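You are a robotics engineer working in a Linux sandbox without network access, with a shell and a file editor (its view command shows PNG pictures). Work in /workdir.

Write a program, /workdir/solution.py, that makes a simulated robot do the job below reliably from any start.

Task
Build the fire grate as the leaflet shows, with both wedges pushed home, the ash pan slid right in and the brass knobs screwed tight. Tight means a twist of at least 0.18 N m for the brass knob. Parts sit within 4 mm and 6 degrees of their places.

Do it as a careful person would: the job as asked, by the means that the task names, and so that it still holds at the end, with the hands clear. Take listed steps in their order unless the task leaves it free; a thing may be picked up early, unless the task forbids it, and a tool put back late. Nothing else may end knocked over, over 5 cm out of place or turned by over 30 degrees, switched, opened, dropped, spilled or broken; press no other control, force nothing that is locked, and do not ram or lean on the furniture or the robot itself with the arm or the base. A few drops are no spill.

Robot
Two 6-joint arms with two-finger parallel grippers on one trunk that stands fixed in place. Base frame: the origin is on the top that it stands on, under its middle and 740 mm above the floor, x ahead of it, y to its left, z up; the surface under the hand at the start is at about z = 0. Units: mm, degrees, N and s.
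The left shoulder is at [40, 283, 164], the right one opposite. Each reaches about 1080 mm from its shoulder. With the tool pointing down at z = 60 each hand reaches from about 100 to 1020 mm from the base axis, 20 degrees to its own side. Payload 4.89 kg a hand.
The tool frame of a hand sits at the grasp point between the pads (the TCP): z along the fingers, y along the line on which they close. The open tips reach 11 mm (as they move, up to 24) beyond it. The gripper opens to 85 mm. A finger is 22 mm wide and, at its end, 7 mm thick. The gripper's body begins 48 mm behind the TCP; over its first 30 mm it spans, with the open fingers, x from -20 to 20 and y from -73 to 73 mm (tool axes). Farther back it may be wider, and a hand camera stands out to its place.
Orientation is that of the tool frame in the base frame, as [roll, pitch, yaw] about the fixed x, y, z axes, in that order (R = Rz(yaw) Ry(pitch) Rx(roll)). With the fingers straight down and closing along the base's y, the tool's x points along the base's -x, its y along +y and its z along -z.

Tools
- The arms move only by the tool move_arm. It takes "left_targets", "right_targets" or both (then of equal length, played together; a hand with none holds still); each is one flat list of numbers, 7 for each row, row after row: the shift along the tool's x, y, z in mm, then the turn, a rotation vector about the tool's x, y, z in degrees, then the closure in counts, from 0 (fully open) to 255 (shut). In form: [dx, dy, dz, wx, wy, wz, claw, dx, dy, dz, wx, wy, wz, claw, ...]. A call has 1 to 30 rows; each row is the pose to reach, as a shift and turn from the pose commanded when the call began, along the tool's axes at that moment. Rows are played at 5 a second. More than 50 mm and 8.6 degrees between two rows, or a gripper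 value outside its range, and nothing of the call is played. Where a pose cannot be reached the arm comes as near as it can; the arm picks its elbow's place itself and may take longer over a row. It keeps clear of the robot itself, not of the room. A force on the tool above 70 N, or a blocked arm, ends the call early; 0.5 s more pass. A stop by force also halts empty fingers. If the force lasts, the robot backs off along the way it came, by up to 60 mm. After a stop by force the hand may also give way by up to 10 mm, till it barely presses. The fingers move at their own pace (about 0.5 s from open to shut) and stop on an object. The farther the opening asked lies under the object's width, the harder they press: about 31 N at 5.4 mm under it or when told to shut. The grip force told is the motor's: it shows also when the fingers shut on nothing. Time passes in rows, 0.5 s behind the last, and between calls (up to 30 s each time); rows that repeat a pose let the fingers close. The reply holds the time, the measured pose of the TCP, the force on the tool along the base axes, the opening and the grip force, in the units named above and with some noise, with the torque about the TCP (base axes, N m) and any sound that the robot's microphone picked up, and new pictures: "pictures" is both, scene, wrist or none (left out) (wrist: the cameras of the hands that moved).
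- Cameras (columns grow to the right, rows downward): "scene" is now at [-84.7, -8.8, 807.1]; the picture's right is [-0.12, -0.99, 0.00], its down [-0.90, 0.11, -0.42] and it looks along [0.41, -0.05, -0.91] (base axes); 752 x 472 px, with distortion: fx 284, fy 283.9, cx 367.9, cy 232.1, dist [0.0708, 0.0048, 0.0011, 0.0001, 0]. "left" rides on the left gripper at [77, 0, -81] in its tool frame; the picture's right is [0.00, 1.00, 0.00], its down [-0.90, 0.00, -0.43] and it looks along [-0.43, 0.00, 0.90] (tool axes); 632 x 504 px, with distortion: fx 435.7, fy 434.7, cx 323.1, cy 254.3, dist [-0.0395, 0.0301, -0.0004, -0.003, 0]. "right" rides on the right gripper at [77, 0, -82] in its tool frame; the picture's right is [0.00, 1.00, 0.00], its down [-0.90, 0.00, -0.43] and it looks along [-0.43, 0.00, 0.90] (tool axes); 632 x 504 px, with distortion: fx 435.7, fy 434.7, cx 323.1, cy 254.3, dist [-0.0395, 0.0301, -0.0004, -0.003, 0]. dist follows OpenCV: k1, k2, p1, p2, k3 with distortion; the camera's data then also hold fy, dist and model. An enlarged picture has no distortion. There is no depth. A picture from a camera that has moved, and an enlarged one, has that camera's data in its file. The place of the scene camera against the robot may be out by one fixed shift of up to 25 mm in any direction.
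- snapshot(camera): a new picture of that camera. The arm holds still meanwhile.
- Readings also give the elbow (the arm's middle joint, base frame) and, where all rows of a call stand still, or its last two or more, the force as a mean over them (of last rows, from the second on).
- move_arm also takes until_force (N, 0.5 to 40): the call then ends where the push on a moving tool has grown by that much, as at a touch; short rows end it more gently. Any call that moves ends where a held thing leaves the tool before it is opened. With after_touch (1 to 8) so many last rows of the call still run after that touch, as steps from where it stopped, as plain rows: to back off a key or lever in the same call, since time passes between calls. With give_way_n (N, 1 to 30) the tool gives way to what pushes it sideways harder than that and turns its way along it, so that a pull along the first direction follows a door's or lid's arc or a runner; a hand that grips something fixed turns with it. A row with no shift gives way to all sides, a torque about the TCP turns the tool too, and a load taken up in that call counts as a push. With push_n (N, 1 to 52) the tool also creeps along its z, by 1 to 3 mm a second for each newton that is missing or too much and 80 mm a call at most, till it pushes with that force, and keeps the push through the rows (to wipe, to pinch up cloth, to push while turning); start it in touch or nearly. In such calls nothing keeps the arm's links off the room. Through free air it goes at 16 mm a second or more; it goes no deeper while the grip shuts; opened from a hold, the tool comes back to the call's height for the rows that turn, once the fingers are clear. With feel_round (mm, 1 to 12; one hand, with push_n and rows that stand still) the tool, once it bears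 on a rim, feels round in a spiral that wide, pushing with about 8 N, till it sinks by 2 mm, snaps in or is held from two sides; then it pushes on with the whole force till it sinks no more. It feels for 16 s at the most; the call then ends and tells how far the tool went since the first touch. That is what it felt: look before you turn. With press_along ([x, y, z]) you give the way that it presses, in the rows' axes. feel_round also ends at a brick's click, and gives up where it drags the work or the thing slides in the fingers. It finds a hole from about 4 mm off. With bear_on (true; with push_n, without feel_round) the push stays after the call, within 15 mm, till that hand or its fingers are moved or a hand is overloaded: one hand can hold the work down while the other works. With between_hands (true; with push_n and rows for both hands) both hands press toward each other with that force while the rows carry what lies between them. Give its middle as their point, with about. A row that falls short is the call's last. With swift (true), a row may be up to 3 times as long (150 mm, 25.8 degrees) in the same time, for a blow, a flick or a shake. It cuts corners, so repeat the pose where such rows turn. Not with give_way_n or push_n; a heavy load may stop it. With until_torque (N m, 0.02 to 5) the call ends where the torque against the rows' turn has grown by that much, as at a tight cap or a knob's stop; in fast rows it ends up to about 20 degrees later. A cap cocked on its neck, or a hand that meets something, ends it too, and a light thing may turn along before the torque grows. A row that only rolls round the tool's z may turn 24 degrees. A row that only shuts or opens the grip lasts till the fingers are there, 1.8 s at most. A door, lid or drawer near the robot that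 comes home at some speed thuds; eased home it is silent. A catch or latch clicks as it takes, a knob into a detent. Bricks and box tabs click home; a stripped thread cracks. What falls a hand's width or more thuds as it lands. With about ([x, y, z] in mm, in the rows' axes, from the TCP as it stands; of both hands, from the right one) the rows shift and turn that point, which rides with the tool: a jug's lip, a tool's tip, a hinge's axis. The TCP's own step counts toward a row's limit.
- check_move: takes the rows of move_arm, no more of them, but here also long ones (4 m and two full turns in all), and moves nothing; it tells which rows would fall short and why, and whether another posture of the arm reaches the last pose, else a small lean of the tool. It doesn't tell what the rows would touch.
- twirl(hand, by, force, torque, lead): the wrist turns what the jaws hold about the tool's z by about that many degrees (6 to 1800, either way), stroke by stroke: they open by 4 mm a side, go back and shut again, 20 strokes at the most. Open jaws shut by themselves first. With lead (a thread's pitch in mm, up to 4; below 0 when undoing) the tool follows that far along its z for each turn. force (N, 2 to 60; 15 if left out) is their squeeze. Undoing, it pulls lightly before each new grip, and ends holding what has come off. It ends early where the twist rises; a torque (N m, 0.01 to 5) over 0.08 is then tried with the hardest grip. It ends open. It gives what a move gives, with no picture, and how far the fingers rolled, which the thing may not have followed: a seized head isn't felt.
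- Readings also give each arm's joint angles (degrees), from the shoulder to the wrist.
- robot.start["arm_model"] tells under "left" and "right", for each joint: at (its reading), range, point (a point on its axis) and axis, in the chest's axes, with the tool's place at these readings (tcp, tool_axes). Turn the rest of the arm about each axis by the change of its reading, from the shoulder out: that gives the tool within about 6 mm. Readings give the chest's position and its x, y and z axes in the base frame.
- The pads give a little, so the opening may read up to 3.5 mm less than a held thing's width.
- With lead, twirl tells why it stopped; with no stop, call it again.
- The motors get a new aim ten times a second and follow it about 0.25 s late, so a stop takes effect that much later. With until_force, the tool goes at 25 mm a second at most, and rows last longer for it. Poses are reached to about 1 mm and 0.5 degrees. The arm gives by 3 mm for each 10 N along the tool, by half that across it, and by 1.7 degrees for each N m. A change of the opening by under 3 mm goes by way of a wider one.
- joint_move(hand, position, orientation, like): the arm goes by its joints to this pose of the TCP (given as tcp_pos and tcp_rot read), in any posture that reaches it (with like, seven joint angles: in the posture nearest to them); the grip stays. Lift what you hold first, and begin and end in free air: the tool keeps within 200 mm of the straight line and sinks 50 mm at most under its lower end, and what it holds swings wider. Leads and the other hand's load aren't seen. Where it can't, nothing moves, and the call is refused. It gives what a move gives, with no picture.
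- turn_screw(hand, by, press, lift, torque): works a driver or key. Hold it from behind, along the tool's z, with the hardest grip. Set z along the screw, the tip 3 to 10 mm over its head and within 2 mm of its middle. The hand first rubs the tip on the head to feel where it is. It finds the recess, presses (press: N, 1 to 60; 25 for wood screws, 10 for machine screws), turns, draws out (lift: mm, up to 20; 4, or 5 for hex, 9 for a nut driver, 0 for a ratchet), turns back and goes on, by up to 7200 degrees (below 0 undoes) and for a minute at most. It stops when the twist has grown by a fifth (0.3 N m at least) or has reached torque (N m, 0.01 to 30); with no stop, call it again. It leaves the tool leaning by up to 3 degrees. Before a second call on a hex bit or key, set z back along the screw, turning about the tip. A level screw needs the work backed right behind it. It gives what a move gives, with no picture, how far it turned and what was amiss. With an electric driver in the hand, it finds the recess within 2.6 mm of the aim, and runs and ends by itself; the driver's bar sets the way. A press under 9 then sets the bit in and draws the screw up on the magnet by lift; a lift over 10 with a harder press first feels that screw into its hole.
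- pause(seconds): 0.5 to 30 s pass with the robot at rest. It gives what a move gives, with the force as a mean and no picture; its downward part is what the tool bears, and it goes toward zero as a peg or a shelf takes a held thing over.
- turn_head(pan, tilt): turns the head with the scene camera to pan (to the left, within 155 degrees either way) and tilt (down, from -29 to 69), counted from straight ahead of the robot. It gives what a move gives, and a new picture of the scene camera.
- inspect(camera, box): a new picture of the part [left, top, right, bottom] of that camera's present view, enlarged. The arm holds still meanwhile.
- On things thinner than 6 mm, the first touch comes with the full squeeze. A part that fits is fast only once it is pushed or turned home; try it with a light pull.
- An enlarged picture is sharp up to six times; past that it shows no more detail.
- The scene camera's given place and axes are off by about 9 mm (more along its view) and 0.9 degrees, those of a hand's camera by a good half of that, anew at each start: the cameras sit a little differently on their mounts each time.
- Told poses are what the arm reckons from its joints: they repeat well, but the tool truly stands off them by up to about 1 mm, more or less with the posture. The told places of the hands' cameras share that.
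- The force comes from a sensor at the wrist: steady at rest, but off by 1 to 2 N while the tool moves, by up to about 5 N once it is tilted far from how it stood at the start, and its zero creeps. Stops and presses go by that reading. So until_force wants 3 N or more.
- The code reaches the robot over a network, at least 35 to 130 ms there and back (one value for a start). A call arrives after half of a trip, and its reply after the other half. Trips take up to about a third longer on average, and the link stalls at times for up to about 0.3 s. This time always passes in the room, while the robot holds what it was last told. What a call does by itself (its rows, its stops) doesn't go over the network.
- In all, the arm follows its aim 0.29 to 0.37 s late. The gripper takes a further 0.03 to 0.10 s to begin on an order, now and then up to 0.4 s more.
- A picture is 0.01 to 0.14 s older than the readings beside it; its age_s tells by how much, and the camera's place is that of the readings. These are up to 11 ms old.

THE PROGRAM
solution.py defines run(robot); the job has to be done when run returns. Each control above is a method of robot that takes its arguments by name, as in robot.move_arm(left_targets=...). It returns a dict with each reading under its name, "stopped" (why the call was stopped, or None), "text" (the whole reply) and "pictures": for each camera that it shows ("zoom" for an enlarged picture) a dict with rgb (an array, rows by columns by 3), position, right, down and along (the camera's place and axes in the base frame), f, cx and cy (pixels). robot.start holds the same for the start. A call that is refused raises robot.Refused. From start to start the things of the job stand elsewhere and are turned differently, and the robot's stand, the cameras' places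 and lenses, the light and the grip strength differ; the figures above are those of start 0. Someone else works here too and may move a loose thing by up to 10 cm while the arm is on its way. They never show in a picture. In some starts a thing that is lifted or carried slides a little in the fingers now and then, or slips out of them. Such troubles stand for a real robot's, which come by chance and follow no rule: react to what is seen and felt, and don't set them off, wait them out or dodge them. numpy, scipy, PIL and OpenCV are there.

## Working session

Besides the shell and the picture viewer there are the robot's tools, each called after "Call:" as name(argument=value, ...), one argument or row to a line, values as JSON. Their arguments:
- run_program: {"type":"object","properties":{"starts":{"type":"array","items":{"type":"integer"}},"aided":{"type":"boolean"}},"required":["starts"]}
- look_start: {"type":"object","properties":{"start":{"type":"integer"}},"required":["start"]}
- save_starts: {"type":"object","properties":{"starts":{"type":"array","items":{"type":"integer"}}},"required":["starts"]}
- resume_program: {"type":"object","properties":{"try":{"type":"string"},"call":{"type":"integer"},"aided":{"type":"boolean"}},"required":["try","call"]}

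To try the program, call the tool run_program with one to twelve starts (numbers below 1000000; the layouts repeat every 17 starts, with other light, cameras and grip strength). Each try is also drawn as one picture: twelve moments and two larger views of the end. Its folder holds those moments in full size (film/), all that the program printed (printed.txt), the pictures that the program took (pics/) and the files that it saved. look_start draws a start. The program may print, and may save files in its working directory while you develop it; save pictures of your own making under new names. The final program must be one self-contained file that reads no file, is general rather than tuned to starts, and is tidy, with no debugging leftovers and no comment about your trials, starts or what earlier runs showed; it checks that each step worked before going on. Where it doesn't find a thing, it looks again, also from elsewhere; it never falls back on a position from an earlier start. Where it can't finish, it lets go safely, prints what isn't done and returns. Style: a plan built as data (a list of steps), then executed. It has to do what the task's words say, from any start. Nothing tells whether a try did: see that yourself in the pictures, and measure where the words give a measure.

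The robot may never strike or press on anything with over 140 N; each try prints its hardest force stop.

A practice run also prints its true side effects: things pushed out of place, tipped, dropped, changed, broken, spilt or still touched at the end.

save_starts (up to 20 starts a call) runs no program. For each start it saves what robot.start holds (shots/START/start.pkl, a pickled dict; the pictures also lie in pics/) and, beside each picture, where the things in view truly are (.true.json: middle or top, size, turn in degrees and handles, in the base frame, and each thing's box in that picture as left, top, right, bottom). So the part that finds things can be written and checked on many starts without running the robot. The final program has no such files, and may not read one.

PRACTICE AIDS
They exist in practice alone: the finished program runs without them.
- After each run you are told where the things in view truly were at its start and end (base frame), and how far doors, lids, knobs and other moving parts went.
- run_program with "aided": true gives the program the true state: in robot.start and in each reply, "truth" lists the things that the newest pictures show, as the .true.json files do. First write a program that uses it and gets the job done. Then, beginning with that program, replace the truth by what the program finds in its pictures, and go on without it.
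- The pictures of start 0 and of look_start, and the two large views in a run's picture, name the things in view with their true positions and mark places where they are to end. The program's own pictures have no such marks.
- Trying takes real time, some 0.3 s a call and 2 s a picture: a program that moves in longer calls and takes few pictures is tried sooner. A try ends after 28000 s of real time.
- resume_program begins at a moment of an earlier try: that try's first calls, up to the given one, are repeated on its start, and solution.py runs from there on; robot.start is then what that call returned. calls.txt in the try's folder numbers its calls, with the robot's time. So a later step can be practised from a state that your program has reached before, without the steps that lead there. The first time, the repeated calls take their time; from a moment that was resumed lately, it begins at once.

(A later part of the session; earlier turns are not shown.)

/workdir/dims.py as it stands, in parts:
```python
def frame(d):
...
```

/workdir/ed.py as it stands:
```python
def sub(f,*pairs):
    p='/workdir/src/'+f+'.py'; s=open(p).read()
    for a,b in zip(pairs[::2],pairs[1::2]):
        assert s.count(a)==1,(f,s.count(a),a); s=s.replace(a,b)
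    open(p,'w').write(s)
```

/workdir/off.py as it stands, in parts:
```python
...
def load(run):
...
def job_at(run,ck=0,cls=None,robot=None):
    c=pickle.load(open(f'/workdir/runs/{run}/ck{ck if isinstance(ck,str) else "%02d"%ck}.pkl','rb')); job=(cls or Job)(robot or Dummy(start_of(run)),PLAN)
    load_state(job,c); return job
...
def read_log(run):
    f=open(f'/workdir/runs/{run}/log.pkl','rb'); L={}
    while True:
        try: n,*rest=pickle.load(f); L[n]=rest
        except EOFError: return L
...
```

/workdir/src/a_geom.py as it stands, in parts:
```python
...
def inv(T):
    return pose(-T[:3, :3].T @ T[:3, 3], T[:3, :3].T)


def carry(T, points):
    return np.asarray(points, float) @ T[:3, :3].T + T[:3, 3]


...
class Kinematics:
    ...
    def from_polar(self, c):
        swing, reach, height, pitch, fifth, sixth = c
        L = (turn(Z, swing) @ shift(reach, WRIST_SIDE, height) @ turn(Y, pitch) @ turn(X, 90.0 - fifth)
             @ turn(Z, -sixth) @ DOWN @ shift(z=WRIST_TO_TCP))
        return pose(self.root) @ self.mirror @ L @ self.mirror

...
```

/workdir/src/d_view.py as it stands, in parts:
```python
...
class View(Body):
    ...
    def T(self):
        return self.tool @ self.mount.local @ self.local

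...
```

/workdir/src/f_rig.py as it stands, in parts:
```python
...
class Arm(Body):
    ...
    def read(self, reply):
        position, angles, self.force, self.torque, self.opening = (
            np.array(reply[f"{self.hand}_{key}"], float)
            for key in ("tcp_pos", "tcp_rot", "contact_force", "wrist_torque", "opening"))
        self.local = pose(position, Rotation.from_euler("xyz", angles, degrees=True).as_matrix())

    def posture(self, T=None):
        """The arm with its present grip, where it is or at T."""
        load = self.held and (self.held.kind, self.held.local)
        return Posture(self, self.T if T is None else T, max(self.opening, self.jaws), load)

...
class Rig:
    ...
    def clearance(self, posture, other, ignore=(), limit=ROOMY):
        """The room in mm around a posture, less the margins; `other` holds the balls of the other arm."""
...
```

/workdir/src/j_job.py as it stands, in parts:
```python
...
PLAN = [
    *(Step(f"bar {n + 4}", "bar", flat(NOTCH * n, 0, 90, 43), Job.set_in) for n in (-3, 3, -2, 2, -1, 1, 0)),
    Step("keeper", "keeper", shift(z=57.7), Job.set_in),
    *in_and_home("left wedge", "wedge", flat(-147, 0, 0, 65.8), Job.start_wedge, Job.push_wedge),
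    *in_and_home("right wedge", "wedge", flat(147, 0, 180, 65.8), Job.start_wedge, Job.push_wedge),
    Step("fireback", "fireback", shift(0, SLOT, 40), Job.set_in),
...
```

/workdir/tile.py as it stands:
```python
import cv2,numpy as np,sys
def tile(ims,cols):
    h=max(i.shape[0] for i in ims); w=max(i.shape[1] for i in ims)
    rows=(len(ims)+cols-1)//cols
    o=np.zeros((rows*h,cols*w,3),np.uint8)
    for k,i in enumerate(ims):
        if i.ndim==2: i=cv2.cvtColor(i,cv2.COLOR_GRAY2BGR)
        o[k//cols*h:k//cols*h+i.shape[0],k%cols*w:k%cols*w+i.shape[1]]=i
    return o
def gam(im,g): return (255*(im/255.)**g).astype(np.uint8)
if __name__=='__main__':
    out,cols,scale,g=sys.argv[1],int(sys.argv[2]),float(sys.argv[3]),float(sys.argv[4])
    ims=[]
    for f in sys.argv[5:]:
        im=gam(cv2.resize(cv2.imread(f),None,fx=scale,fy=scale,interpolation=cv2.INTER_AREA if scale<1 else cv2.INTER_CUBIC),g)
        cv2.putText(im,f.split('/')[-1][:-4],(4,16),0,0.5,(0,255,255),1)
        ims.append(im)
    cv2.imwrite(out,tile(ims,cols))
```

```bash
cd /workdir; cat src/a_geom.py src/c_parts.py; cat ed.py
```

```text
import math
from collections import Counter, namedtuple
from functools import cached_property, lru_cache
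from itertools import islice, product, takewhile

import cv2
import numpy as np
from scipy.optimize import least_squares
from scipy.spatial import ConvexHull
from scipy.spatial.distance import cdist
from scipy.spatial.transform import Rotation

# ---------------------------------------------------------------------------
# Poses (4 x 4 matrices, mm) and arm kinematics (degrees)
# ---------------------------------------------------------------------------

X, Y, Z = np.eye(3)
HANDS = ("left", "right")


def pose(p=(0, 0, 0), R=None):
    T = np.eye(4)
    T[:3, 3] = p
    if R is not None:
        T[:3, :3] = R
    return T


def shift(x=0.0, y=0.0, z=0.0):
    return pose((x, y, z))


def turn(axis, degrees):
    return pose(R=cv2.Rodrigues(np.asarray(axis, float) * math.radians(degrees))[0])


def flat(x, y, yaw, z=0.0):
    return shift(x, y, z) @ turn(Z, yaw)


def inv(T):
    return pose(-T[:3, :3].T @ T[:3, 3], T[:3, :3].T)


def carry(T, points):
    return np.asarray(points, float) @ T[:3, :3].T + T[:3, 3]


def twist(v):
    """The pose for a shift (mm) and a rotation vector (degrees)."""
    return pose(v[:3], cv2.Rodrigues(np.radians(np.asarray(v[3:6], float)))[0])


def untwist(T):
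    return np.r_[T[:3, 3], Rotation.from_matrix(T[:3, :3]).as_rotvec(degrees=True)]


def gap(A, B):
    """Distance and angle between two poses."""
    v = untwist(inv(A) @ B)
    return np.linalg.norm(v[:3]), np.linalg.norm(v[3:])


def unit(v):
    return np.asarray(v, float) / np.linalg.norm(v)


def wrap(a):
    return (a + 180.0) % 360.0 - 180.0


def heading(v):
    return math.degrees(math.atan2(v[1], v[0]))


DOWN = pose(R=np.diag([-1.0, 1.0, -1.0]))
MIRROR = np.diag([1.0, -1.0, 1.0, 1.0])
JOINT_LOW = np.array([-170.0, -95.0, 2.0, -66.0, -170.0, -175.0])
JOINT_HIGH = np.array([170.0, 112.0, 159.0, 273.0, 170.0, 175.0])
UPPER_ARM, FOREARM, WRIST_SIDE, WRIST_AHEAD, WRIST_TO_TCP = 425.0, 392.0, 134.0, 100.0, 242.0
# Base, shoulder, upper arm, elbow, forearm and the three wrist links: how many balls, and their radius.
LINKS = ((5, 68), (4, 63), (11, 58), (4, 63), (12, 48), (5, 46), (4, 46), (4, 44))
BALL_LINKS = np.repeat(np.arange(len(LINKS)), [count for count, _ in LINKS])
FIXED_BALLS = LINKS[0][0] + 1
BALL_RADII = np.array([LINKS[link][1] for link in BALL_LINKS], float)
BALL_WEIGHTS = np.vstack([np.linspace(*np.eye(9)[i:i + 2], count) for i, (count, _) in enumerate(LINKS)])


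class Kinematics:
    """Elbow-up kinematics of one arm; the left arm is the right one mirrored."""

    def __init__(self, hand, root):
        self.root = np.asarray(root, float)
        self.mirror = MIRROR if hand == "left" else np.eye(4)

    def polar(self, T):
        """A tool pose as swing, reach, height, pitch, fifth and sixth joint; None if too near."""
        L = self.mirror @ pose(-self.root) @ T @ self.mirror
        wrist = L[:3, 3] - WRIST_TO_TCP * L[:3, 2]
        square = wrist[0] ** 2 + wrist[1] ** 2 - WRIST_SIDE ** 2
        if square < 1.0:
            return None
        reach = math.sqrt(square)
        swing = wrap(heading(wrist) - heading((reach, WRIST_SIDE)))
        L = turn(Z, -swing) @ L
        z = L[:3, 2]
        pitch = heading((-z[2], -z[0]))
        fifth = 90.0 - math.degrees(math.asin(np.clip(z[1], -1, 1)))
        rest = turn(X, fifth - 90.0) @ turn(Y, -pitch) @ L
        return np.array([swing, reach, wrist[2], pitch, fifth, -heading(-rest[:3, 0])])

    def from_polar(self, c):
        swing, reach, height, pitch, fifth, sixth = c
        L = (turn(Z, swing) @ shift(reach, WRIST_SIDE, height) @ turn(Y, pitch) @ turn(X, 90.0 - fifth)
             @ turn(Z, -sixth) @ DOWN @ shift(z=WRIST_TO_TCP))
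        return pose(self.root) @ self.mirror @ L @ self.mirror

    def joints(self, T):
        """The joint angles for a tool pose, or None if it is out of reach."""
        c = self.polar(T)
        if c is None:
            return None
        swing, reach, height, pitch, fifth, sixth = c
        a = reach - WRIST_AHEAD * math.cos(math.radians(pitch))
        b = height + WRIST_AHEAD * math.sin(math.radians(pitch))
        cosine = (a * a + b * b - UPPER_ARM ** 2 - FOREARM ** 2) / (2 * UPPER_ARM * FOREARM)
        if abs(cosine) > 1:
            return None
        elbow = math.acos(cosine)
        shoulder = heading((b, a)) - heading((UPPER_ARM + FOREARM * cosine, FOREARM * math.sin(elbow)))
        elbow = math.degrees(elbow)
        q = np.array([swing, shoulder, elbow, shoulder + elbow - pitch, fifth, sixth])
        return q if np.all(q > JOINT_LOW) and np.all(q < JOINT_HIGH) else None

    def balls(self, q, T):
        """The links as a chain of balls (x, y, z, radius), in the order of LINKS."""
        shoulder, forearm = math.radians(q[1]), math.radians(q[1] + q[2])
        elbow = UPPER_ARM * np.array([math.sin(shoulder), 0, math.cos(shoulder)])
        wrist = elbow + FOREARM * np.array([math.sin(forearm), 0, math.cos(forearm)])
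        knots = carry(pose(self.root) @ self.mirror @ turn(Z, q[0]),
                      [-150 * Z, 10 * Z, 160 * Y, elbow + 160 * Y, elbow + 20 * Y, wrist - 13 * Y, wrist + 146 * Y])
        knots = np.r_[knots, carry(T, [-(WRIST_TO_TCP + 12) * Z, -150 * Z])]
        return np.c_[BALL_WEIGHTS @ knots, BALL_RADII]


# ---------------------------------------------------------------------------
# The kit. The frame's x runs across the grate and its y from front to back.
# ---------------------------------------------------------------------------

SIDE, FRONT, SLOT, NOTCH = 122.0, -97.0, 93.0, 31.0


def frame_solids():
    lug = [stack((48, 5.8, 6.8), (65.2, 5.8, 6.8)), stack((77.2, 5.8, 6.8), (81, 5.8, 6.8), (87, 2.9, 3.5)),
           *both_sides([box(-5.8, 5.8, 3.4, 6.8, 65.2, 77.2)], 1)]
    cheek = np.array([(x, y, z) for x in (94.3, 113.8) for y, z in ((2, 40), (6.8, 40), (6.8, 82), (5, 82), (2, 75.5))])
    slot = [*both_sides([cheek], 1), box(94.3, 113.8, -6.8, 6.8, 34.4, 40),
            plate([(105.5, 40), (113.8, 40), (113.8, 81), (110, 81), (105.5, 72)], 2)]
    side = [box(109, 135.5, -90, 99.8, 0, 7.5), box(116.6, 127.5, -87, 86.3, 34.2, 48),
            box(114.3, 129.8, 86.3, 99.8, 7.5, 48), *moved(lug, SIDE), *moved(slot, y=SLOT),
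            *moved(eye(13.3, 6.3, 4, 0, 55.8), SIDE, FRONT)]
    tooth = stack((47.8, 8.9, 4.8), (52, 8.9, 4.8), (56, 6.1, 4.8))
    bearer = [box(-116.6, 116.6, -4.8, 4.8, 34.6, 47.8)] + [tooth + X * (i - 3.5) * NOTCH for i in range(8)]
    return both_sides(side) + both_sides(moved(bearer, y=45), 1) + [box(-109, 109, 72.2, 79.8, 0.5, 8)]


def bar_solids():
    cuts = [[(54.6, 5), (52.8, 14.6)], [(65.7, 8.9), (60, 16.7)], [(73.1, 18.7), (64.7, 22.8)],
            [(79.3, 37.3), (70.4, 39.9)]]
    half = [plate(a + b, 5.9) for a, b in zip(cuts, cuts[1:])]
    half.append(plate([(27.5, 0), (36.7, 0), (39.2, 2), (39.2, 5), (27.5, 5)], 5.9))
    return both_sides(half) + [stack((5, 54.6, 5.9), (14.6, 52.8, 5.9))]


def keeper_solids():
    end = [box(128.8, 141.6, -11.3, 11.3, 0, 8), *both_sides([box(115, 128.8, 7.8, 11.3, 0, 8)], 1)]
    return both_sides(end) + [box(-115, 115, -11.3, 11.3, 0, 8)]


def fireback_solids():
    half = [(103, 0), (105, 4), (105, 60.6), (101, 68.6), (93, 74.8), (75, 82.2), (55, 87.1), (35, 90), (12, 91.6)]
    return [plate(half + [(-x, z) for x, z in half], 1.4)]


def pan_solids():
    outer, inner = ([(97.6 * i + r * math.cos(a), 51.6 * j + r * math.sin(a))
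                     for k, (i, j) in enumerate(((1, 1), (-1, 1), (-1, -1), (1, -1)))
                     for a in np.radians(90 * k + np.arange(0, 91, 30))] for r in (8, 6.5))
    section = (outer, 12), (outer, 23.8), (inner, 23.8), (inner, 0.3)
    walls = [np.array([(*ring[k], z) for k in (i - 1, i) for ring, z in section]) for i in range(len(outer))]
    return walls + [np.array([(*p, z) for p in inner for z in (0.3, 2)]), box(-6.7, 6.7, -96, -59, 10, 18.5),
                    lathe((1, 10.8), (24.6, 10.8), (26.6, 8.3)) - 96 * Y]


def twisted_rail_solids():
    end = [*moved(eye(10.9, 3.7, 12, 0, 12), SIDE), box(60, 113, -4.1, 4.1, 1.9, 10.1)]
    return both_sides(end) + [carry(shift(z=6) @ turn(Y, 90), lathe((-60, 5.2), (60, 5.2), sides=12))]


def holder_solids(half_length, height):
    return [box(-half_length, half_length, -16, 16, 0, height), box(-half_length - 22, half_length + 22, -12, 12, 0, 3)]


SHAPES = {kind: Shape(solids, spacing) for kind, solids, spacing in (
    ("frame", frame_solids(), 3.0),
    ("bar", bar_solids(), 3.0),
    ("keeper", keeper_solids(), 3.0),
    ("wedge", [box(-6.8, 6.8, -6.7, 6.7, 0, 17.8), plate([(6.8, 0), (6.8, 12.4), (48.5, 6.6), (48.5, 0)], 2.6)], 1.5),
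    ("fireback", fireback_solids(), 3.0),
    ("pan", pan_solids(), 4.0),
    ("post", [stack((0, 4, 4), (4, 5.8, 5.8), (104.2, 5.8, 5.8), (107.8, 4.3, 4.3)),
              lathe((54, 9), (58, 11.3), (61.8, 11.4)), lathe((107, 2.9), (128, 2.9), (129, 2.1), sides=16)], 2.0),
    ("plain rail", both_sides(moved(eye(13, 6.8, 4, 0, 12), SIDE)) + [box(-111, 111, -5.7, 5.7, 0.5, 11)], 3.0),
    ("twisted rail", twisted_rail_solids(), 3.0),
    ("knob", [lathe((0, 8.9), (5.2, 8.9), (7.2, 6.9)),
              lathe(*[(20.4 - 14 * math.cos(a), 14 * math.sin(a)) for a in np.radians(np.arange(25, 180, 15))],
                    sides=16)], 3.0),
    ("fireback holder", holder_solids(60, 31), 3.0),
    ("post holder", holder_solids(48, 30), 3.0),
    ("table", [box(-400, 400, -600, 600, -30, 0)], 20.0),
    ("leaflet", [plate([(-2, 0), (148, 265), (152, 0)], 210)], 10.0),
    ("mast", [lathe((0, 54), (80, 54), sides=12) - 5 * X, box(-120, 80, -28, 28, 76, 116),
              np.r_[lathe((100, 24), sides=8), lathe((750, 24), sides=8) - 200 * X]], 10.0),
)}
OPEN = 85


def finger_reach(opening):
    """How far the finger tips stand out beyond the TCP."""
    return math.sqrt(57.15 ** 2 - (opening / 2 - 5) ** 2) - 32.5


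@lru_cache(maxsize=None)
def gripper_shape(opening):
    h, tip = opening / 2, finger_reach(opening)
    knuckle = max(h + 34, 67)
    sections = [(7.5, h, h + 13.5, tip - 33), (14.5, h, h + 32, tip - 43), (18, h / 2, h + 37, tip - 52),
                (21, 0, knuckle, -64), (21, 0, knuckle, -78), (21, 0, 38, -100)]
    link = np.array([(i * x, y, z) for x, y0, y1, z in sections for i in (-1, 1) for y in (y0, y1)])
    finger = [box(-11, 11, h, h + 6.5, tip - 37.5, tip), box(-7.5, 7.5, h, h + 13.5, tip - 37.5, tip - 6), link]
    body = [stack((-48, 21, 40), (-78, 30, 40), (-104, 38, 30)), lathe((-104, 39), (-142, 39), sides=8),
            box(-56, -30, -22, 22, -126, -84), box(64, 102, -17, 17, -122, -80), box(30, 80, -17, 17, -142, -110)]
    return Shape(both_sides(finger, 1) + body, 12.0)


class Body:
    """Something with a pose, which may ride on another body."""

    def __init__(self, kind, local, on=None):
        self.kind, self.local, self.on = kind, local, on
        self.shape = SHAPES.get(kind)

    @property
    def T(self):
        return self.local if self.on is None else self.on.T @ self.local

    def put(self, T, on=None):
        self.local, self.on = T if on is None else inv(on.T) @ T, on

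    @property
    def middle(self):
        return carry(self.T, self.shape.middle)

    @property
    def lowest(self):
        return carry(self.T, self.shape.corners)[:, 2].min()


def gripper(T, opening):
    body = Body("gripper", T)
    body.shape = gripper_shape(round(np.clip(opening, 0, OPEN)))
    return body


def separation(a, b, limit):
    L = inv(a.T) @ b.T
    if np.linalg.norm(carry(L, b.shape.middle) - a.shape.middle) > a.shape.radius + b.shape.radius + limit:
        return limit
    return b.shape.nearest(carry(inv(L), a.shape.cloud), a.shape.nearest(carry(L, b.shape.cloud), limit))
def sub(f,*pairs):
    p='/workdir/src/'+f+'.py'; s=open(p).read()
    for a,b in zip(pairs[::2],pairs[1::2]):
        assert s.count(a)==1,(f,s.count(a),a); s=s.replace(a,b)
    open(p,'w').write(s)
```

```bash
cd /workdir; python3 - <<'E'
from off import *
job=job_at('020_start45',8)
L=read_log('020_start45')
F=job.frame.T
goal=F@PLAN[8].goal
for n,name,kw,r in L:
    if (247<=n<=256 or 311<=n<=316) and name=='move_arm':
        a=job.arms[1]; a.read(r)
        print(n,{k:v for k,v in kw.items() if 'targets' not in k}, carry(inv(goal),a.T[:3,3]), (inv(goal)@a.T)[:3,2].round(3)*100, goal[:3,:3].T@a.force, r['stopped'] and r['stopped'][:40])
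E
grep -n "\[24[89]\]\|\[25[0-9]\]" runs/020_start45/printed.txt | cut -c1-150
```

```text
110:      [249] stopped in row 5 (right hand): touch
114:      [255] stopped in row 5 (right hand): touchTraceback (most recent call last):
  File "<stdin>", line 6, in <module>
TypeError: cannot unpack non-iterable int object
```

View /workdir/runs/020_start45/o0253_grip.jpg

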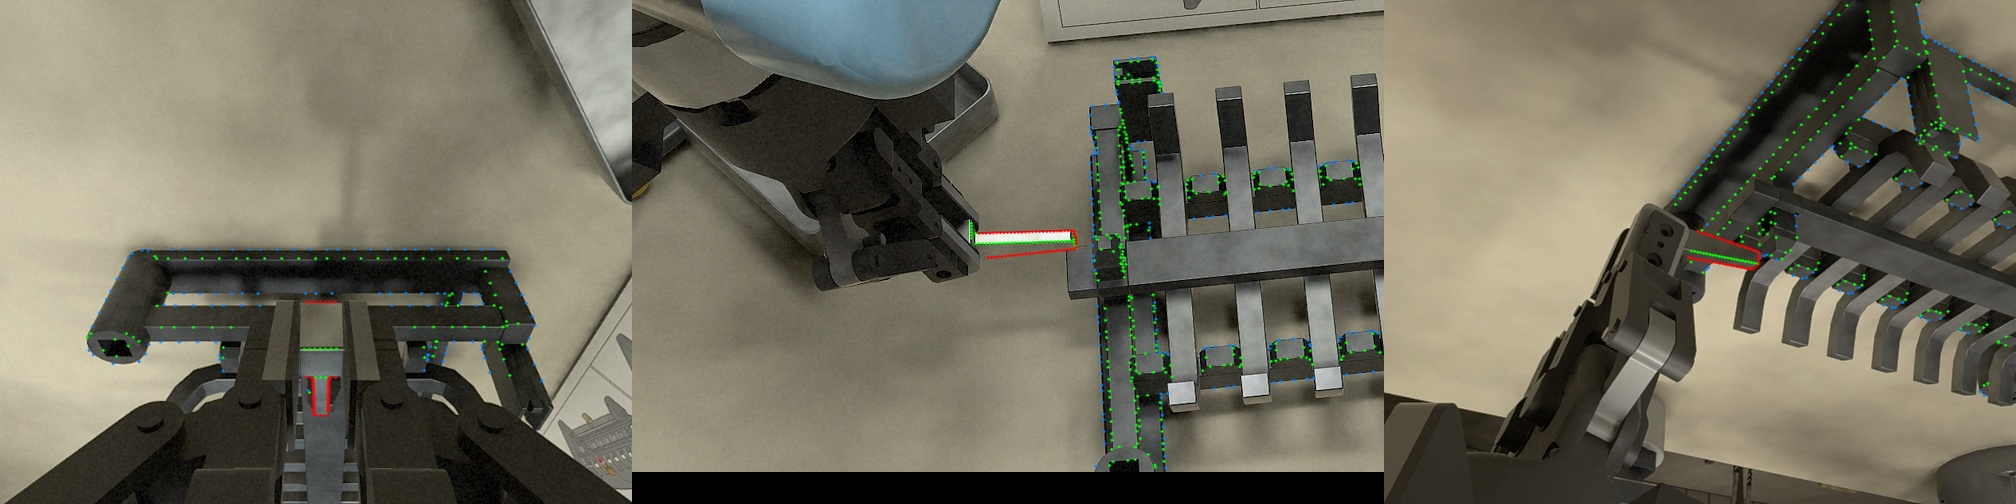

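```bash
cd /workdir; sed -n '/^def read_log/,$p' off.py; python3 - <<'E'
from off import *
job=job_at('020_start45',8)
L=read_log('020_start45')
F=job.frame.T
goal=F@PLAN[8].goal
for n,(name,kw,r) in L.items():
    if (247<=n<=274 or 311<=n<=316) and name=='move_arm':
        a=job.arms[1]; a.read(r)
        print(n,{k:v for k,v in kw.items() if 'targets' not in k}, carry(inv(goal),a.T[:3,3]), (inv(goal)@a.T)[:3,2].round(3)*100, goal[:3,:3].T@a.force, goal[:3,:3].T@a.torque*100, r['stopped'] and r['stopped'][:20], r['right_joint angles'])
E
```

```text
def read_log(run):
    f=open(f'/workdir/runs/{run}/log.pkl','rb'); L={}
    while True:
        try: n,*rest=pickle.load(f); L[n]=rest
        except EOFError: return L
def show_log(run,lo,hi):
    for n,(name,kw,r) in read_log(run).items():
        if lo<=n<=hi and name in('move_arm','twirl'):
            h=kw.get('hand') or [k for k in kw if 'targets' in k][0].split('_')[0]
            print(n,name,h,len(kw.get(h+'_targets',[]))//7,kw.get('until_force',''),r['time'],r[h+'_tcp_pos'],'F',r[h+'_contact_force'],'w',r[h+'_opening'],r[h+'_finger_force'],(r['stopped'] or '')[:70])
def at_call(job,L,n):
    for a in job.arms: a.read(L[n][2]); a.aim=a.T; a.jaws=float(a.opening)
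248 {} [-43.5   0.5  30.3] [ 26.7   0.3 -96.4] [ 0.2  0.5 -1.1] [-8.  1. -1.] None [52.3, 33.7, 0.0, 81.6, 103.0, 99.5, 143.4]
249 {'until_force': 6} [-37.2   1.3  30.5] [ 26.5   0.2 -96.4] [-0.7  1.1 -1.5] [-12.   8.  -2.] stopped in row 5 (ri [51.9, 32.9, 0.0, 82.8, 103.6, 99.6, 143.0]
250 {} [-42.4  -1.1  52.5] [ 26.7   0.3 -96.4] [-0.2  0.7 -1. ] [-10.  -3.  -4.] None [52.4, 32.2, 0.0, 80.5, 100.4, 99.5, 143.4]
254 {} [-43.1   0.9  30.1] [ 26.7   0.3 -96.4] [ 0.1  0.8 -0.8] [-10.   0.  -2.] None [52.3, 33.6, 0.0, 81.7, 103.1, 99.6, 143.3]
255 {'until_force': 6} [-37.2   1.7  30.3] [ 26.5   0.2 -96.4] [-1.5  1.4 -1.5] [-16.  -2.  -2.] stopped in row 5 (ri [51.9, 33.0, 0.0, 82.8, 103.6, 99.6, 143.0]
256 {} [-42.6   0.1  53.2] [ 26.5   0.  -96.4] [-0.4  0.5 -0.8] [-7. -5. -2.] None [52.2, 32.2, 0.0, 80.3, 100.2, 99.4, 143.8]
260 {} [-43.   -0.7  30.1] [ 26.5   0.  -96.4] [-0.1  1.  -0.9] [-14.  -1.  -1.] None [52.3, 33.5, 0.0, 81.9, 103.2, 99.4, 143.8]
261 {'until_force': 6} [-37.2  -0.2  30.5] [ 26.5   0.  -96.4] [-1.9  1.2 -1.3] [-13.  -8.  -3.] stopped in row 5 (ri [52.0, 32.8, 0.0, 83.0, 103.7, 99.5, 143.5]
262 {} [-42.6  -1.6  52.3] [ 27.3   1.1 -96.2] [-0.   1.  -1.3] [-14.  -3.  -4.] None [52.6, 32.3, 0.0, 80.4, 100.3, 100.1, 143.8]
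266 {} [-43.3   1.8  29.9] [ 26.5   1.1 -96.4] [ 0.2  0.9 -0.9] [-13.   2.  -2.] None [52.3, 33.5, 0.0, 82.0, 103.6, 99.9, 143.4]
267 {'until_force': 6} [-37.3   2.1  30.1] [ 26.5   1.1 -96.4] [-1.6  1.1 -1.2] [-13.  -2.  -2.] stopped in row 5 (ri [52.0, 32.9, 0.0, 83.1, 104.1, 99.9, 143.1]
268 {} [-42.4   2.4  53.4] [ 27.2   0.  -96.2] [-0.1  1.  -1.2] [-14.  -2.  -3.] None [52.1, 32.5, 0.0, 79.8, 99.7, 99.6, 143.6]
272 {} [-43.3  -2.2  30.6] [ 26.3   0.  -96.5] [ 0.2  0.7 -1.2] [-10.   1.  -1.] None [52.4, 33.4, 0.0, 82.1, 103.3, 99.3, 143.9]
273 {'until_force': 6} [-37.1  -2.   30.2] [ 26.3   0.9 -96.5] [-1.3  1.2 -1.6] [-14.   1.  -2.] stopped in row 5 (ri [52.2, 32.6, 0.0, 83.5, 104.2, 99.8, 143.7]
274 {} [-42.6  -1.5  53.6] [ 26.3   0.4 -96.5] [-0.1  1.1 -1.4] [-15.  -4.  -4.] None [52.4, 32.0, 0.0, 80.6, 100.6, 99.4, 143.3]
312 {} [-43.7   0.2  29.8] [ 29.5  -0.5 -95.5] [-0.1  1.2 -1.5] [-16.  -4.  -3.] None [52.6, 34.6, 0.0, 80.1, 100.7, 100.2, 143.7]
313 {'until_force': 6} [-25.6   0.3  30.3] [ 29.5   0.4 -95.5] [-0.   1.1 -1.1] [-16.   0.  -6.] None [51.8, 32.4, 0.0, 83.7, 102.7, 100.7, 143.0]
314 {'until_force': 6} [-18.    0.5  28.6] [ 29.3   0.4 -95.6] [-0.1  0.9 -1.1] [-13.  -3.  -3.] None [51.4, 31.7, 0.0, 85.2, 103.5, 100.8, 142.6]
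315 {'until_force': 8} [-8.   0.8 28.7] [ 29.5   0.3 -95.5] [-0.5  0.3 -0.5] [-12.  -9.  -4.] None [50.8, 30.6, 0.0, 86.9, 104.2, 100.9, 142.0]
316 {} [-6.7  0.5 28.5] [ 29.5   0.4 -95.5] [-0.1  0.9 -0.9] [-14.  -6.  -4.] None [50.7, 30.5, 0.0, 87.2, 104.4, 101.0, 142.0]
```

```bash
cd /workdir; python3 - <<'E'
import cv2, numpy as np
out=[]
for n in ('0253','0311'):
    im=cv2.imread(f'runs/020_start45/o{n}_grip.jpg')
    out.append(np.hstack([cv2.resize(im[170:310,x:x+220],None,fx=3.5,fy=3.5,interpolation=cv2.INTER_CUBIC) for x in (920,1610)]))
cv2.imwrite('v/a.png',np.vstack(out))
E
grep -A1 -B1 "frame \[" runs/020_start45/printed.txt | grep -B1 "grip 2[4-7]\|grip 311\|seat 232\|seat 327" | cut -c1-200
```

```text
     frame [-0.4 -0.2 -0.2  0.   0.  -0. ] [0.95, 0.92, 0.94] [-0.3  0.5  0.4] [-0.7  0.3 -0.1]
     seat 232 [0.95, 0.99] [   0.2    0.7    0.    -0.     0.  -180. ]
--
     frame [ 0.7  0.4  0.5 -0.  -0.   0.1] [0.94, 0.9, 0.94] [ 0.3 -0.1  0.2] [-0.1  0.5 -0.8]
     grip 247 [0.78, 0.73] [-0.  -0.  -0.3  0.1  0.4 -0.1]
--
     frame [-0.2 -0.1  0.1  0.  -0.  -0. ] [0.94, 0.88, 0.94] [ 0.1 -0.   0.1] [-0.3  0.6 -0.8]
     grip 253 [0.79, 0.76] [-0.  -0.  -0.1  0.1  0.1 -0.1]
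--
     frame [-0.   0.  -0.2 -0.  -0.   0. ] [0.96, 0.92, 0.95] [0.1 0.  0.2] [-0.3  0.5 -0.8]
     grip 259 [0.84, 0.78] [-0.  -0.  -0.   0.1 -0.  -0.1]
--
     frame [0.1 0.3 0.2 0.  0.  0. ] [0.96, 0.9, 0.94] [ 0.2 -0.3  0.2] [-0.   0.5 -0.9]
     grip 265 [0.84, 0.79] [ 0.2 -0.  -0.1  0.1  0.  -0.1]
--
     frame [-0.1 -0.3 -0.  -0.   0.  -0. ] [0.94, 0.89, 0.96] [ 0.1 -0.   0. ] [-0.3  0.6 -0.8]
     grip 271 [0.83, 0.75] [-0.3  0.   0.3  0.1 -0.3  0. ]
--
     frame [-0.   0.1 -0.1 -0.  -0.  -0. ] [0.94, 0.87, 0.97] [ 0.1 -0.   0. ] [-0.3  0.4 -1. ]
     grip 311 [0.78, 0.73] [-0.3  0.1  0.6  0.1  1.8 -0.1]
--
     frame [ 0.1  0.1 -0.3  0.   0.  -0. ] [0.94, 0.92, 0.95] [ 0.1 -0.   0.3] [-0.1 -0.  -0.2]
     seat 327 [0.9, 0.99] [ 2.7  0.2  0.   0.  -0.   0. ]
```

View /workdir/v/a.png

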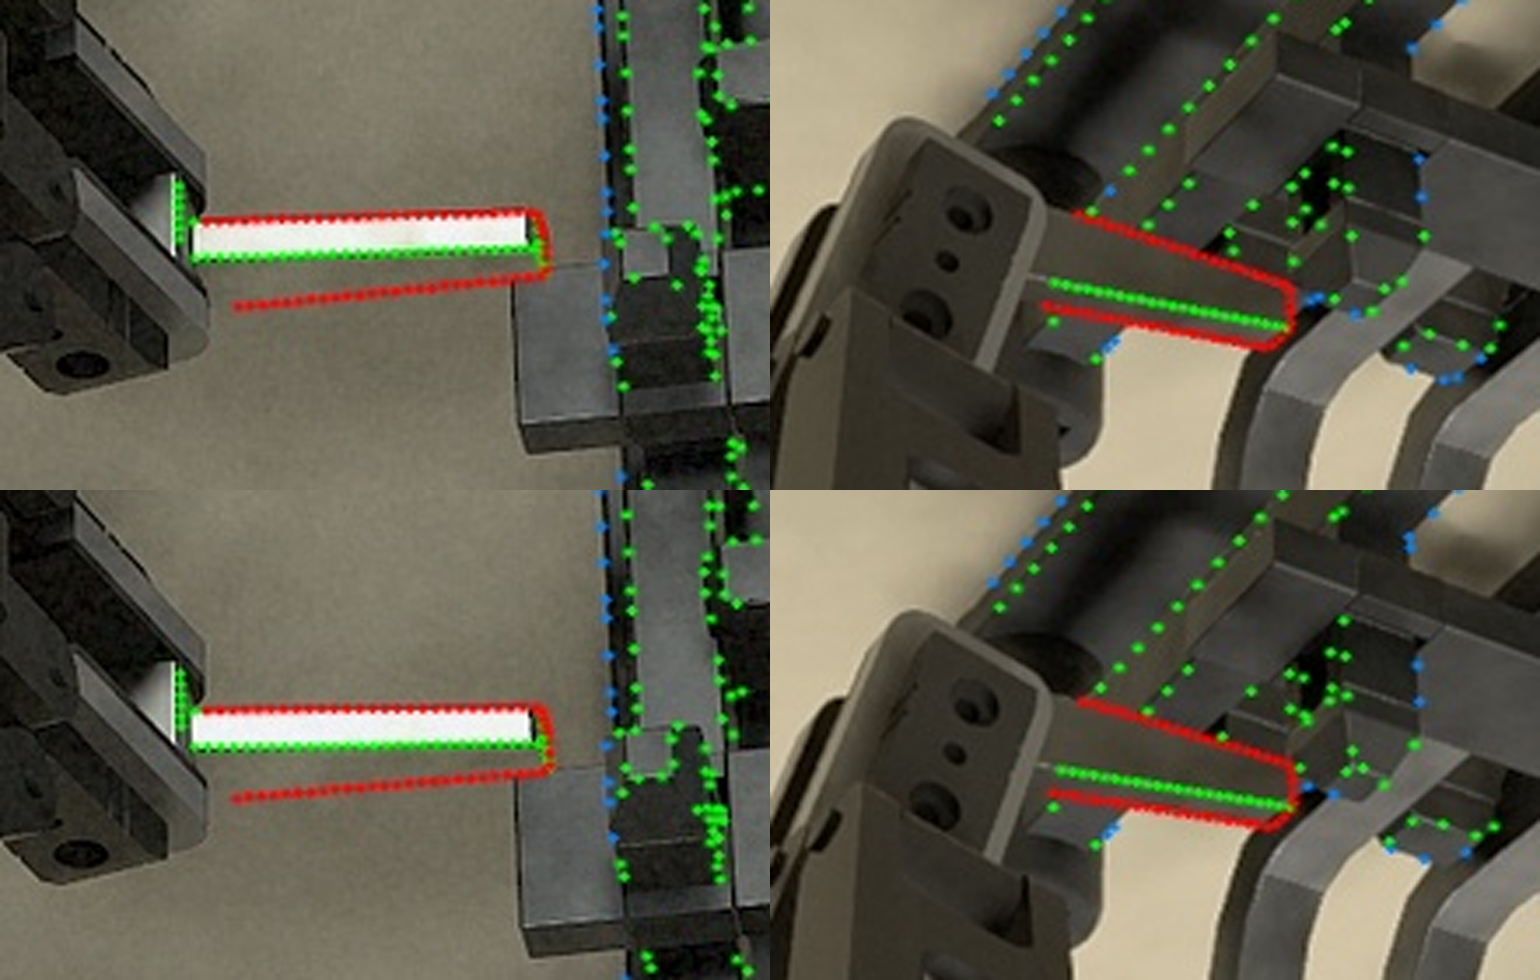

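```bash
cd /workdir; python3 - <<'E'
from ed import sub
sub('f_rig','''    def leg_is_clear(self''','''    def leeway(self, posture, other):
        """The room around a posture on a path, which keeps the gripper and its load off the table too."""
        return min(self.clearance(posture, other), *(body.lowest for body in posture.bodies))

    def leg_is_clear(self''',
'room = self.clearance(arm.posture(arm.kinematics.from_polar(a + (b - a) * done / length)), other)','room = self.leeway(arm.posture(arm.kinematics.from_polar(a + (b - a) * done / length)), other)',
'first, last = (min(12.0, self.clearance(arm.posture(T), other.whole) - 1.0)','first, last = (min(12.0, self.leeway(arm.posture(T), other.whole) - 1.0)')
sub('j_job','WEDGE_PECKS = (0, 0.9, -0.9, 1.8, -1.8)','WEDGE_PECKS = (0, 0, 0.6, -0.6, 1.2, -1.2, 1.8, -1.8)',
'((-36, 25), (-36, 1.8), (-18, 1.8),','((-36, 25), (-36, 1.8), (-32, 1.8), (-18, 1.8),')
E
sed -i 's/self\.leeway(/self.headroom(/; s/def leeway(/def headroom(/' src/f_rig.py; grep -n headroom src/f_rig.py; ls start0 start0/pics shots/0 shots/0/pics; cat shots/0/pics/*scene*.true.json | head -c 2500
```

```text
142:    def headroom(self, posture, other):
150:            room = self.headroom(arm.posture(arm.kinematics.from_polar(a + (b - a) * done / length)), other)
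157:        first, last = (min(12.0, self.headroom(arm.posture(T), other.whole) - 1.0) for T in (arm.aim, goal))
shots/0:
pics
start.pkl

shots/0/pics:
000_left.json
000_left.png
000_left.true.json
000_right.json
000_right.png
000_right.true.json
000_scene.json
000_scene.png
000_scene.true.json

start0:
pics

start0/pics:
000_left.json
000_left.png
000_right.json
000_right.png
000_scene.json
000_scene.png
{"time_s": 0.0, "things": [{"name": "grate frame", "centre": [371.0, 14.0, 44.0], "size": [271.0, 211.0, 87.0], "yaw": 89.0, "tilt": 0, "foot_top_z": [0.0, 87.0], "box": [288, 167, 380, 238]}, {"name": "grate bar", "centre": [270.0, 440.0, 20.0], "size": [159.0, 12.0, 41.0], "yaw": -8.0, "tilt": 0, "foot_top_z": [0.0, 41.0], "box": [183, 217, 196, 254]}, {"name": "grate bar", "centre": [49.0, 177.0, 20.0], "size": [159.0, 12.0, 41.0], "yaw": -97.0, "tilt": 0, "foot_top_z": [0.0, 41.0], "box": [245, 309, 309, 318]}, {"name": "grate bar", "centre": [418.0, 313.0, 20.0], "size": [159.0, 12.0, 41.0], "yaw": 84.0, "tilt": 0, "foot_top_z": [0.0, 41.0], "box": [207, 191, 262, 202]}, {"name": "grate bar", "centre": [233.0, 321.0, 20.0], "size": [159.0, 12.0, 41.0], "yaw": 7.0, "tilt": 0, "foot_top_z": [0.0, 41.0], "box": [223, 225, 234, 279]}, {"name": "grate bar", "centre": [252.0, 275.0, 20.0], "size": [159.0, 12.0, 41.0], "yaw": 5.0, "tilt": 0, "foot_top_z": [0.0, 41.0], "box": [241, 218, 251, 270]}, {"name": "grate bar", "centre": [294.0, 207.0, 20.0], "size": [159.0, 12.0, 41.0], "yaw": 2.0, "tilt": 0, "foot_top_z": [0.0, 41.0], "box": [266, 204, 275, 253]}, {"name": "grate bar", "centre": [285.0, 172.0, 20.0], "size": [159.0, 12.0, 41.0], "yaw": 0.0, "tilt": 0, "foot_top_z": [0.0, 41.0], "box": [278, 206, 287, 256]}, {"name": "flat keeper", "centre": [318.0, -391.0, 4.0],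 "size": [284.0, 23.0, 8.0], "yaw": 99.0, "tilt": 0, "foot_top_z": [0.0, 8.0], "box": [419, 197, 507, 223]}, {"name": "bright wedge", "centre": [486.0, -166.0, 9.0], "size": [56.0, 14.0, 18.0], "yaw": -20.0, "tilt": 0, "foot_top_z": [0.0, 18.0], "box": [383, 163, 390, 179]}, {"name": "front post", "centre": [445.0, -356.0, 69.0], "size": [23.0, 23.0, 129.0], "yaw": -90.0, "tilt": 0, "foot_top_z": [4.0, 133.0], "box": [443, 151, 456, 176]}, {"name": "bright wedge", "centre": [389.0, -322.0, 9.0], "size": [56.0, 14.0, 18.0], "yaw": -78.0, "tilt": 0, "foot_top_z": [0.0, 18.0], "box": [429, 187, 447, 196]}, {"name": "front post", "centre": [445.0, -414.0, 69.0], "size": [23.0, 23.0, 129.0], "yaw": -90.0, "tilt": 0, "foot_top_z": [4.0, 133.0], "box": [460, 150, 476, 174]}, {"name": "plain rail", "centre": [173.0, -18.0, 6.0], "size": [270.0, 26.0, 12.0], "yaw": -91.0, "tilt": 0, "foot_top_z": [0.0, 12.0], "box": [303, 255, 396, 271]}, {"name": "twisted rail", "centre": [132.0, -250.0, 6.0], "size": [266.0, 22.0, 12.0], "yaw": 14.0, "tilt": 0, "foot_top_z": [0.0, 12.0], "box": [410, 229, 455, 315]
```

View /workdir/runs/020_start47/film.png

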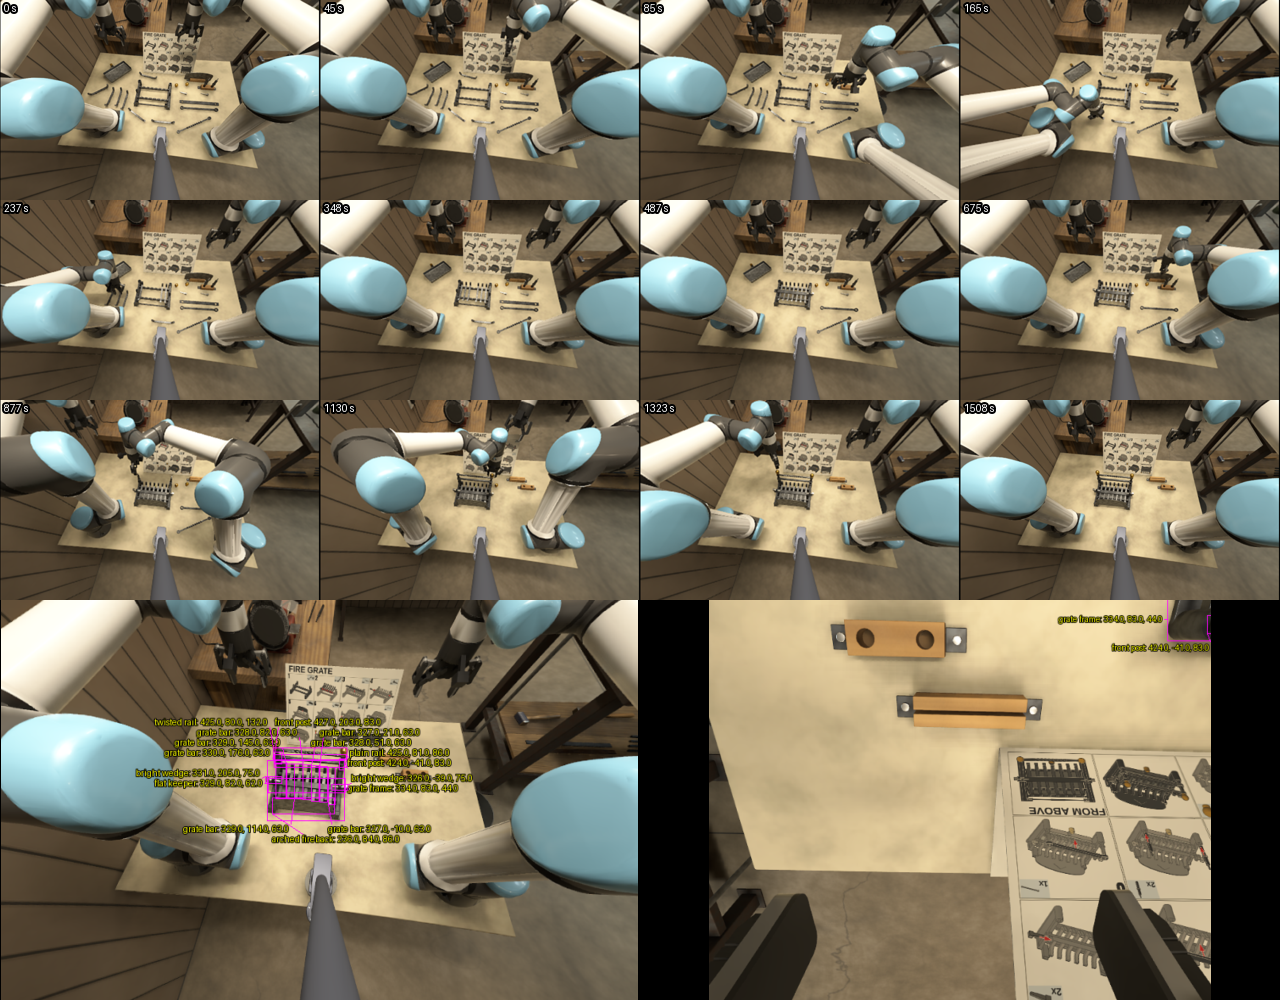

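```bash
cd /workdir; python3 - <<'E'
import cv2
im=cv2.imread('start0/pics/000_scene.png'); print(im.shape)
cv2.imwrite('v/a.png',cv2.resize(im[100:330,170:540],None,fx=4,fy=4,interpolation=cv2.INTER_CUBIC))
E
ls runs | tr '\n' ' '; ls v | head -80 | tr '\n' ' '; for i in 1 2 3 4 5 6 7 8; do echo "--- x$i"; head -5 src/x$i.py | cut -c1-160; done; python3 -c "
import json; d=json.load(open('shots/0/pics/000_scene.true.json')); print(d.keys()); print({k for t in d['things'] for k in t})"
```

```text
(472, 752, 3)
002_start12 003_start12 004_start12 005_start12 006_start0 006_start4 006_start6 006_start7 007_start6 008_start6 009_start1 010_start1 010_start10 010_start12 010_start14 010_start2 010_start3 010_start5 010_start7 011_start12 012_start12 013_start12 014_start12 015_start0 015_start14 015_start3 015_start4 016_start4 017_start0 017_start13 017_start6 017_start8 018_start13 019_start11 019_start15 019_start16 019_start18 019_start19 019_start21 019_start22 019_start25 019_start27 019_start29 019_start7 019_start9 020_start34 020_start35 020_start36 020_start37 020_start38 020_start40 020_start41 020_start43 020_start45 020_start47 020_start48 020_start50 a.jpg a.png a.txt b.jpg b.png b.txt drop2.jpg drop4.jpg drop5.jpg drop7.jpg drop8.jpg l1.txt l2.txt m0.png m1.png m2.png m3.png m4.png st.txt --- x1

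def run(robot):
    import os,time
    print(os.getcwd(), os.path.exists('/workdir/src'))
    e=Ex(robot)
--- x2

def run(robot):
    import time
    t0=time.time()
    e=Ex(robot)
--- x3

def run(robot):
    e=Ex(robot); e.claw['left']=195
    e.rep.update(robot.snapshot(camera='scene')); robot.start['pictures']=e.rep['pictures']; e.rep.update(robot.pause(seconds=.5))
    F=flat(372.03,31.66,-89.3); Lh,Rh='left','right'
--- x4

def run(robot):
    e=Ex(robot)
    F=[t for t in robot.start['truth'] if t['name']=='grate frame'][0]['centre']
    print(robot.start['pictures']['scene'].keys())
--- x5


def run(robot):
    import pickle
    rig=Rig(robot); rng=np.random.default_rng(1); out=[]
--- x6


def run(robot):
    import pickle
    b=Bench(robot); b.get_bearings(); b.bodies+=b.find_all(KIT,b.bodies)
--- x7
def experiment(job):
    rng = np.random.default_rng(SEED)
    for a in job.arms: job.park(a)
    for n, (kind, where) in enumerate(DROPS):
        try:
--- x8
def experiment(job):
    rng = np.random.default_rng(0); out = []
    for a in job.arms: job.park(a)
    for a in job.arms:
        job.set_jaws(a, 30)
dict_keys(['time_s', 'things'])
{'centre', 'yaw', 'size', 'name', 'foot_top_z', 'box', 'tilt'}
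```

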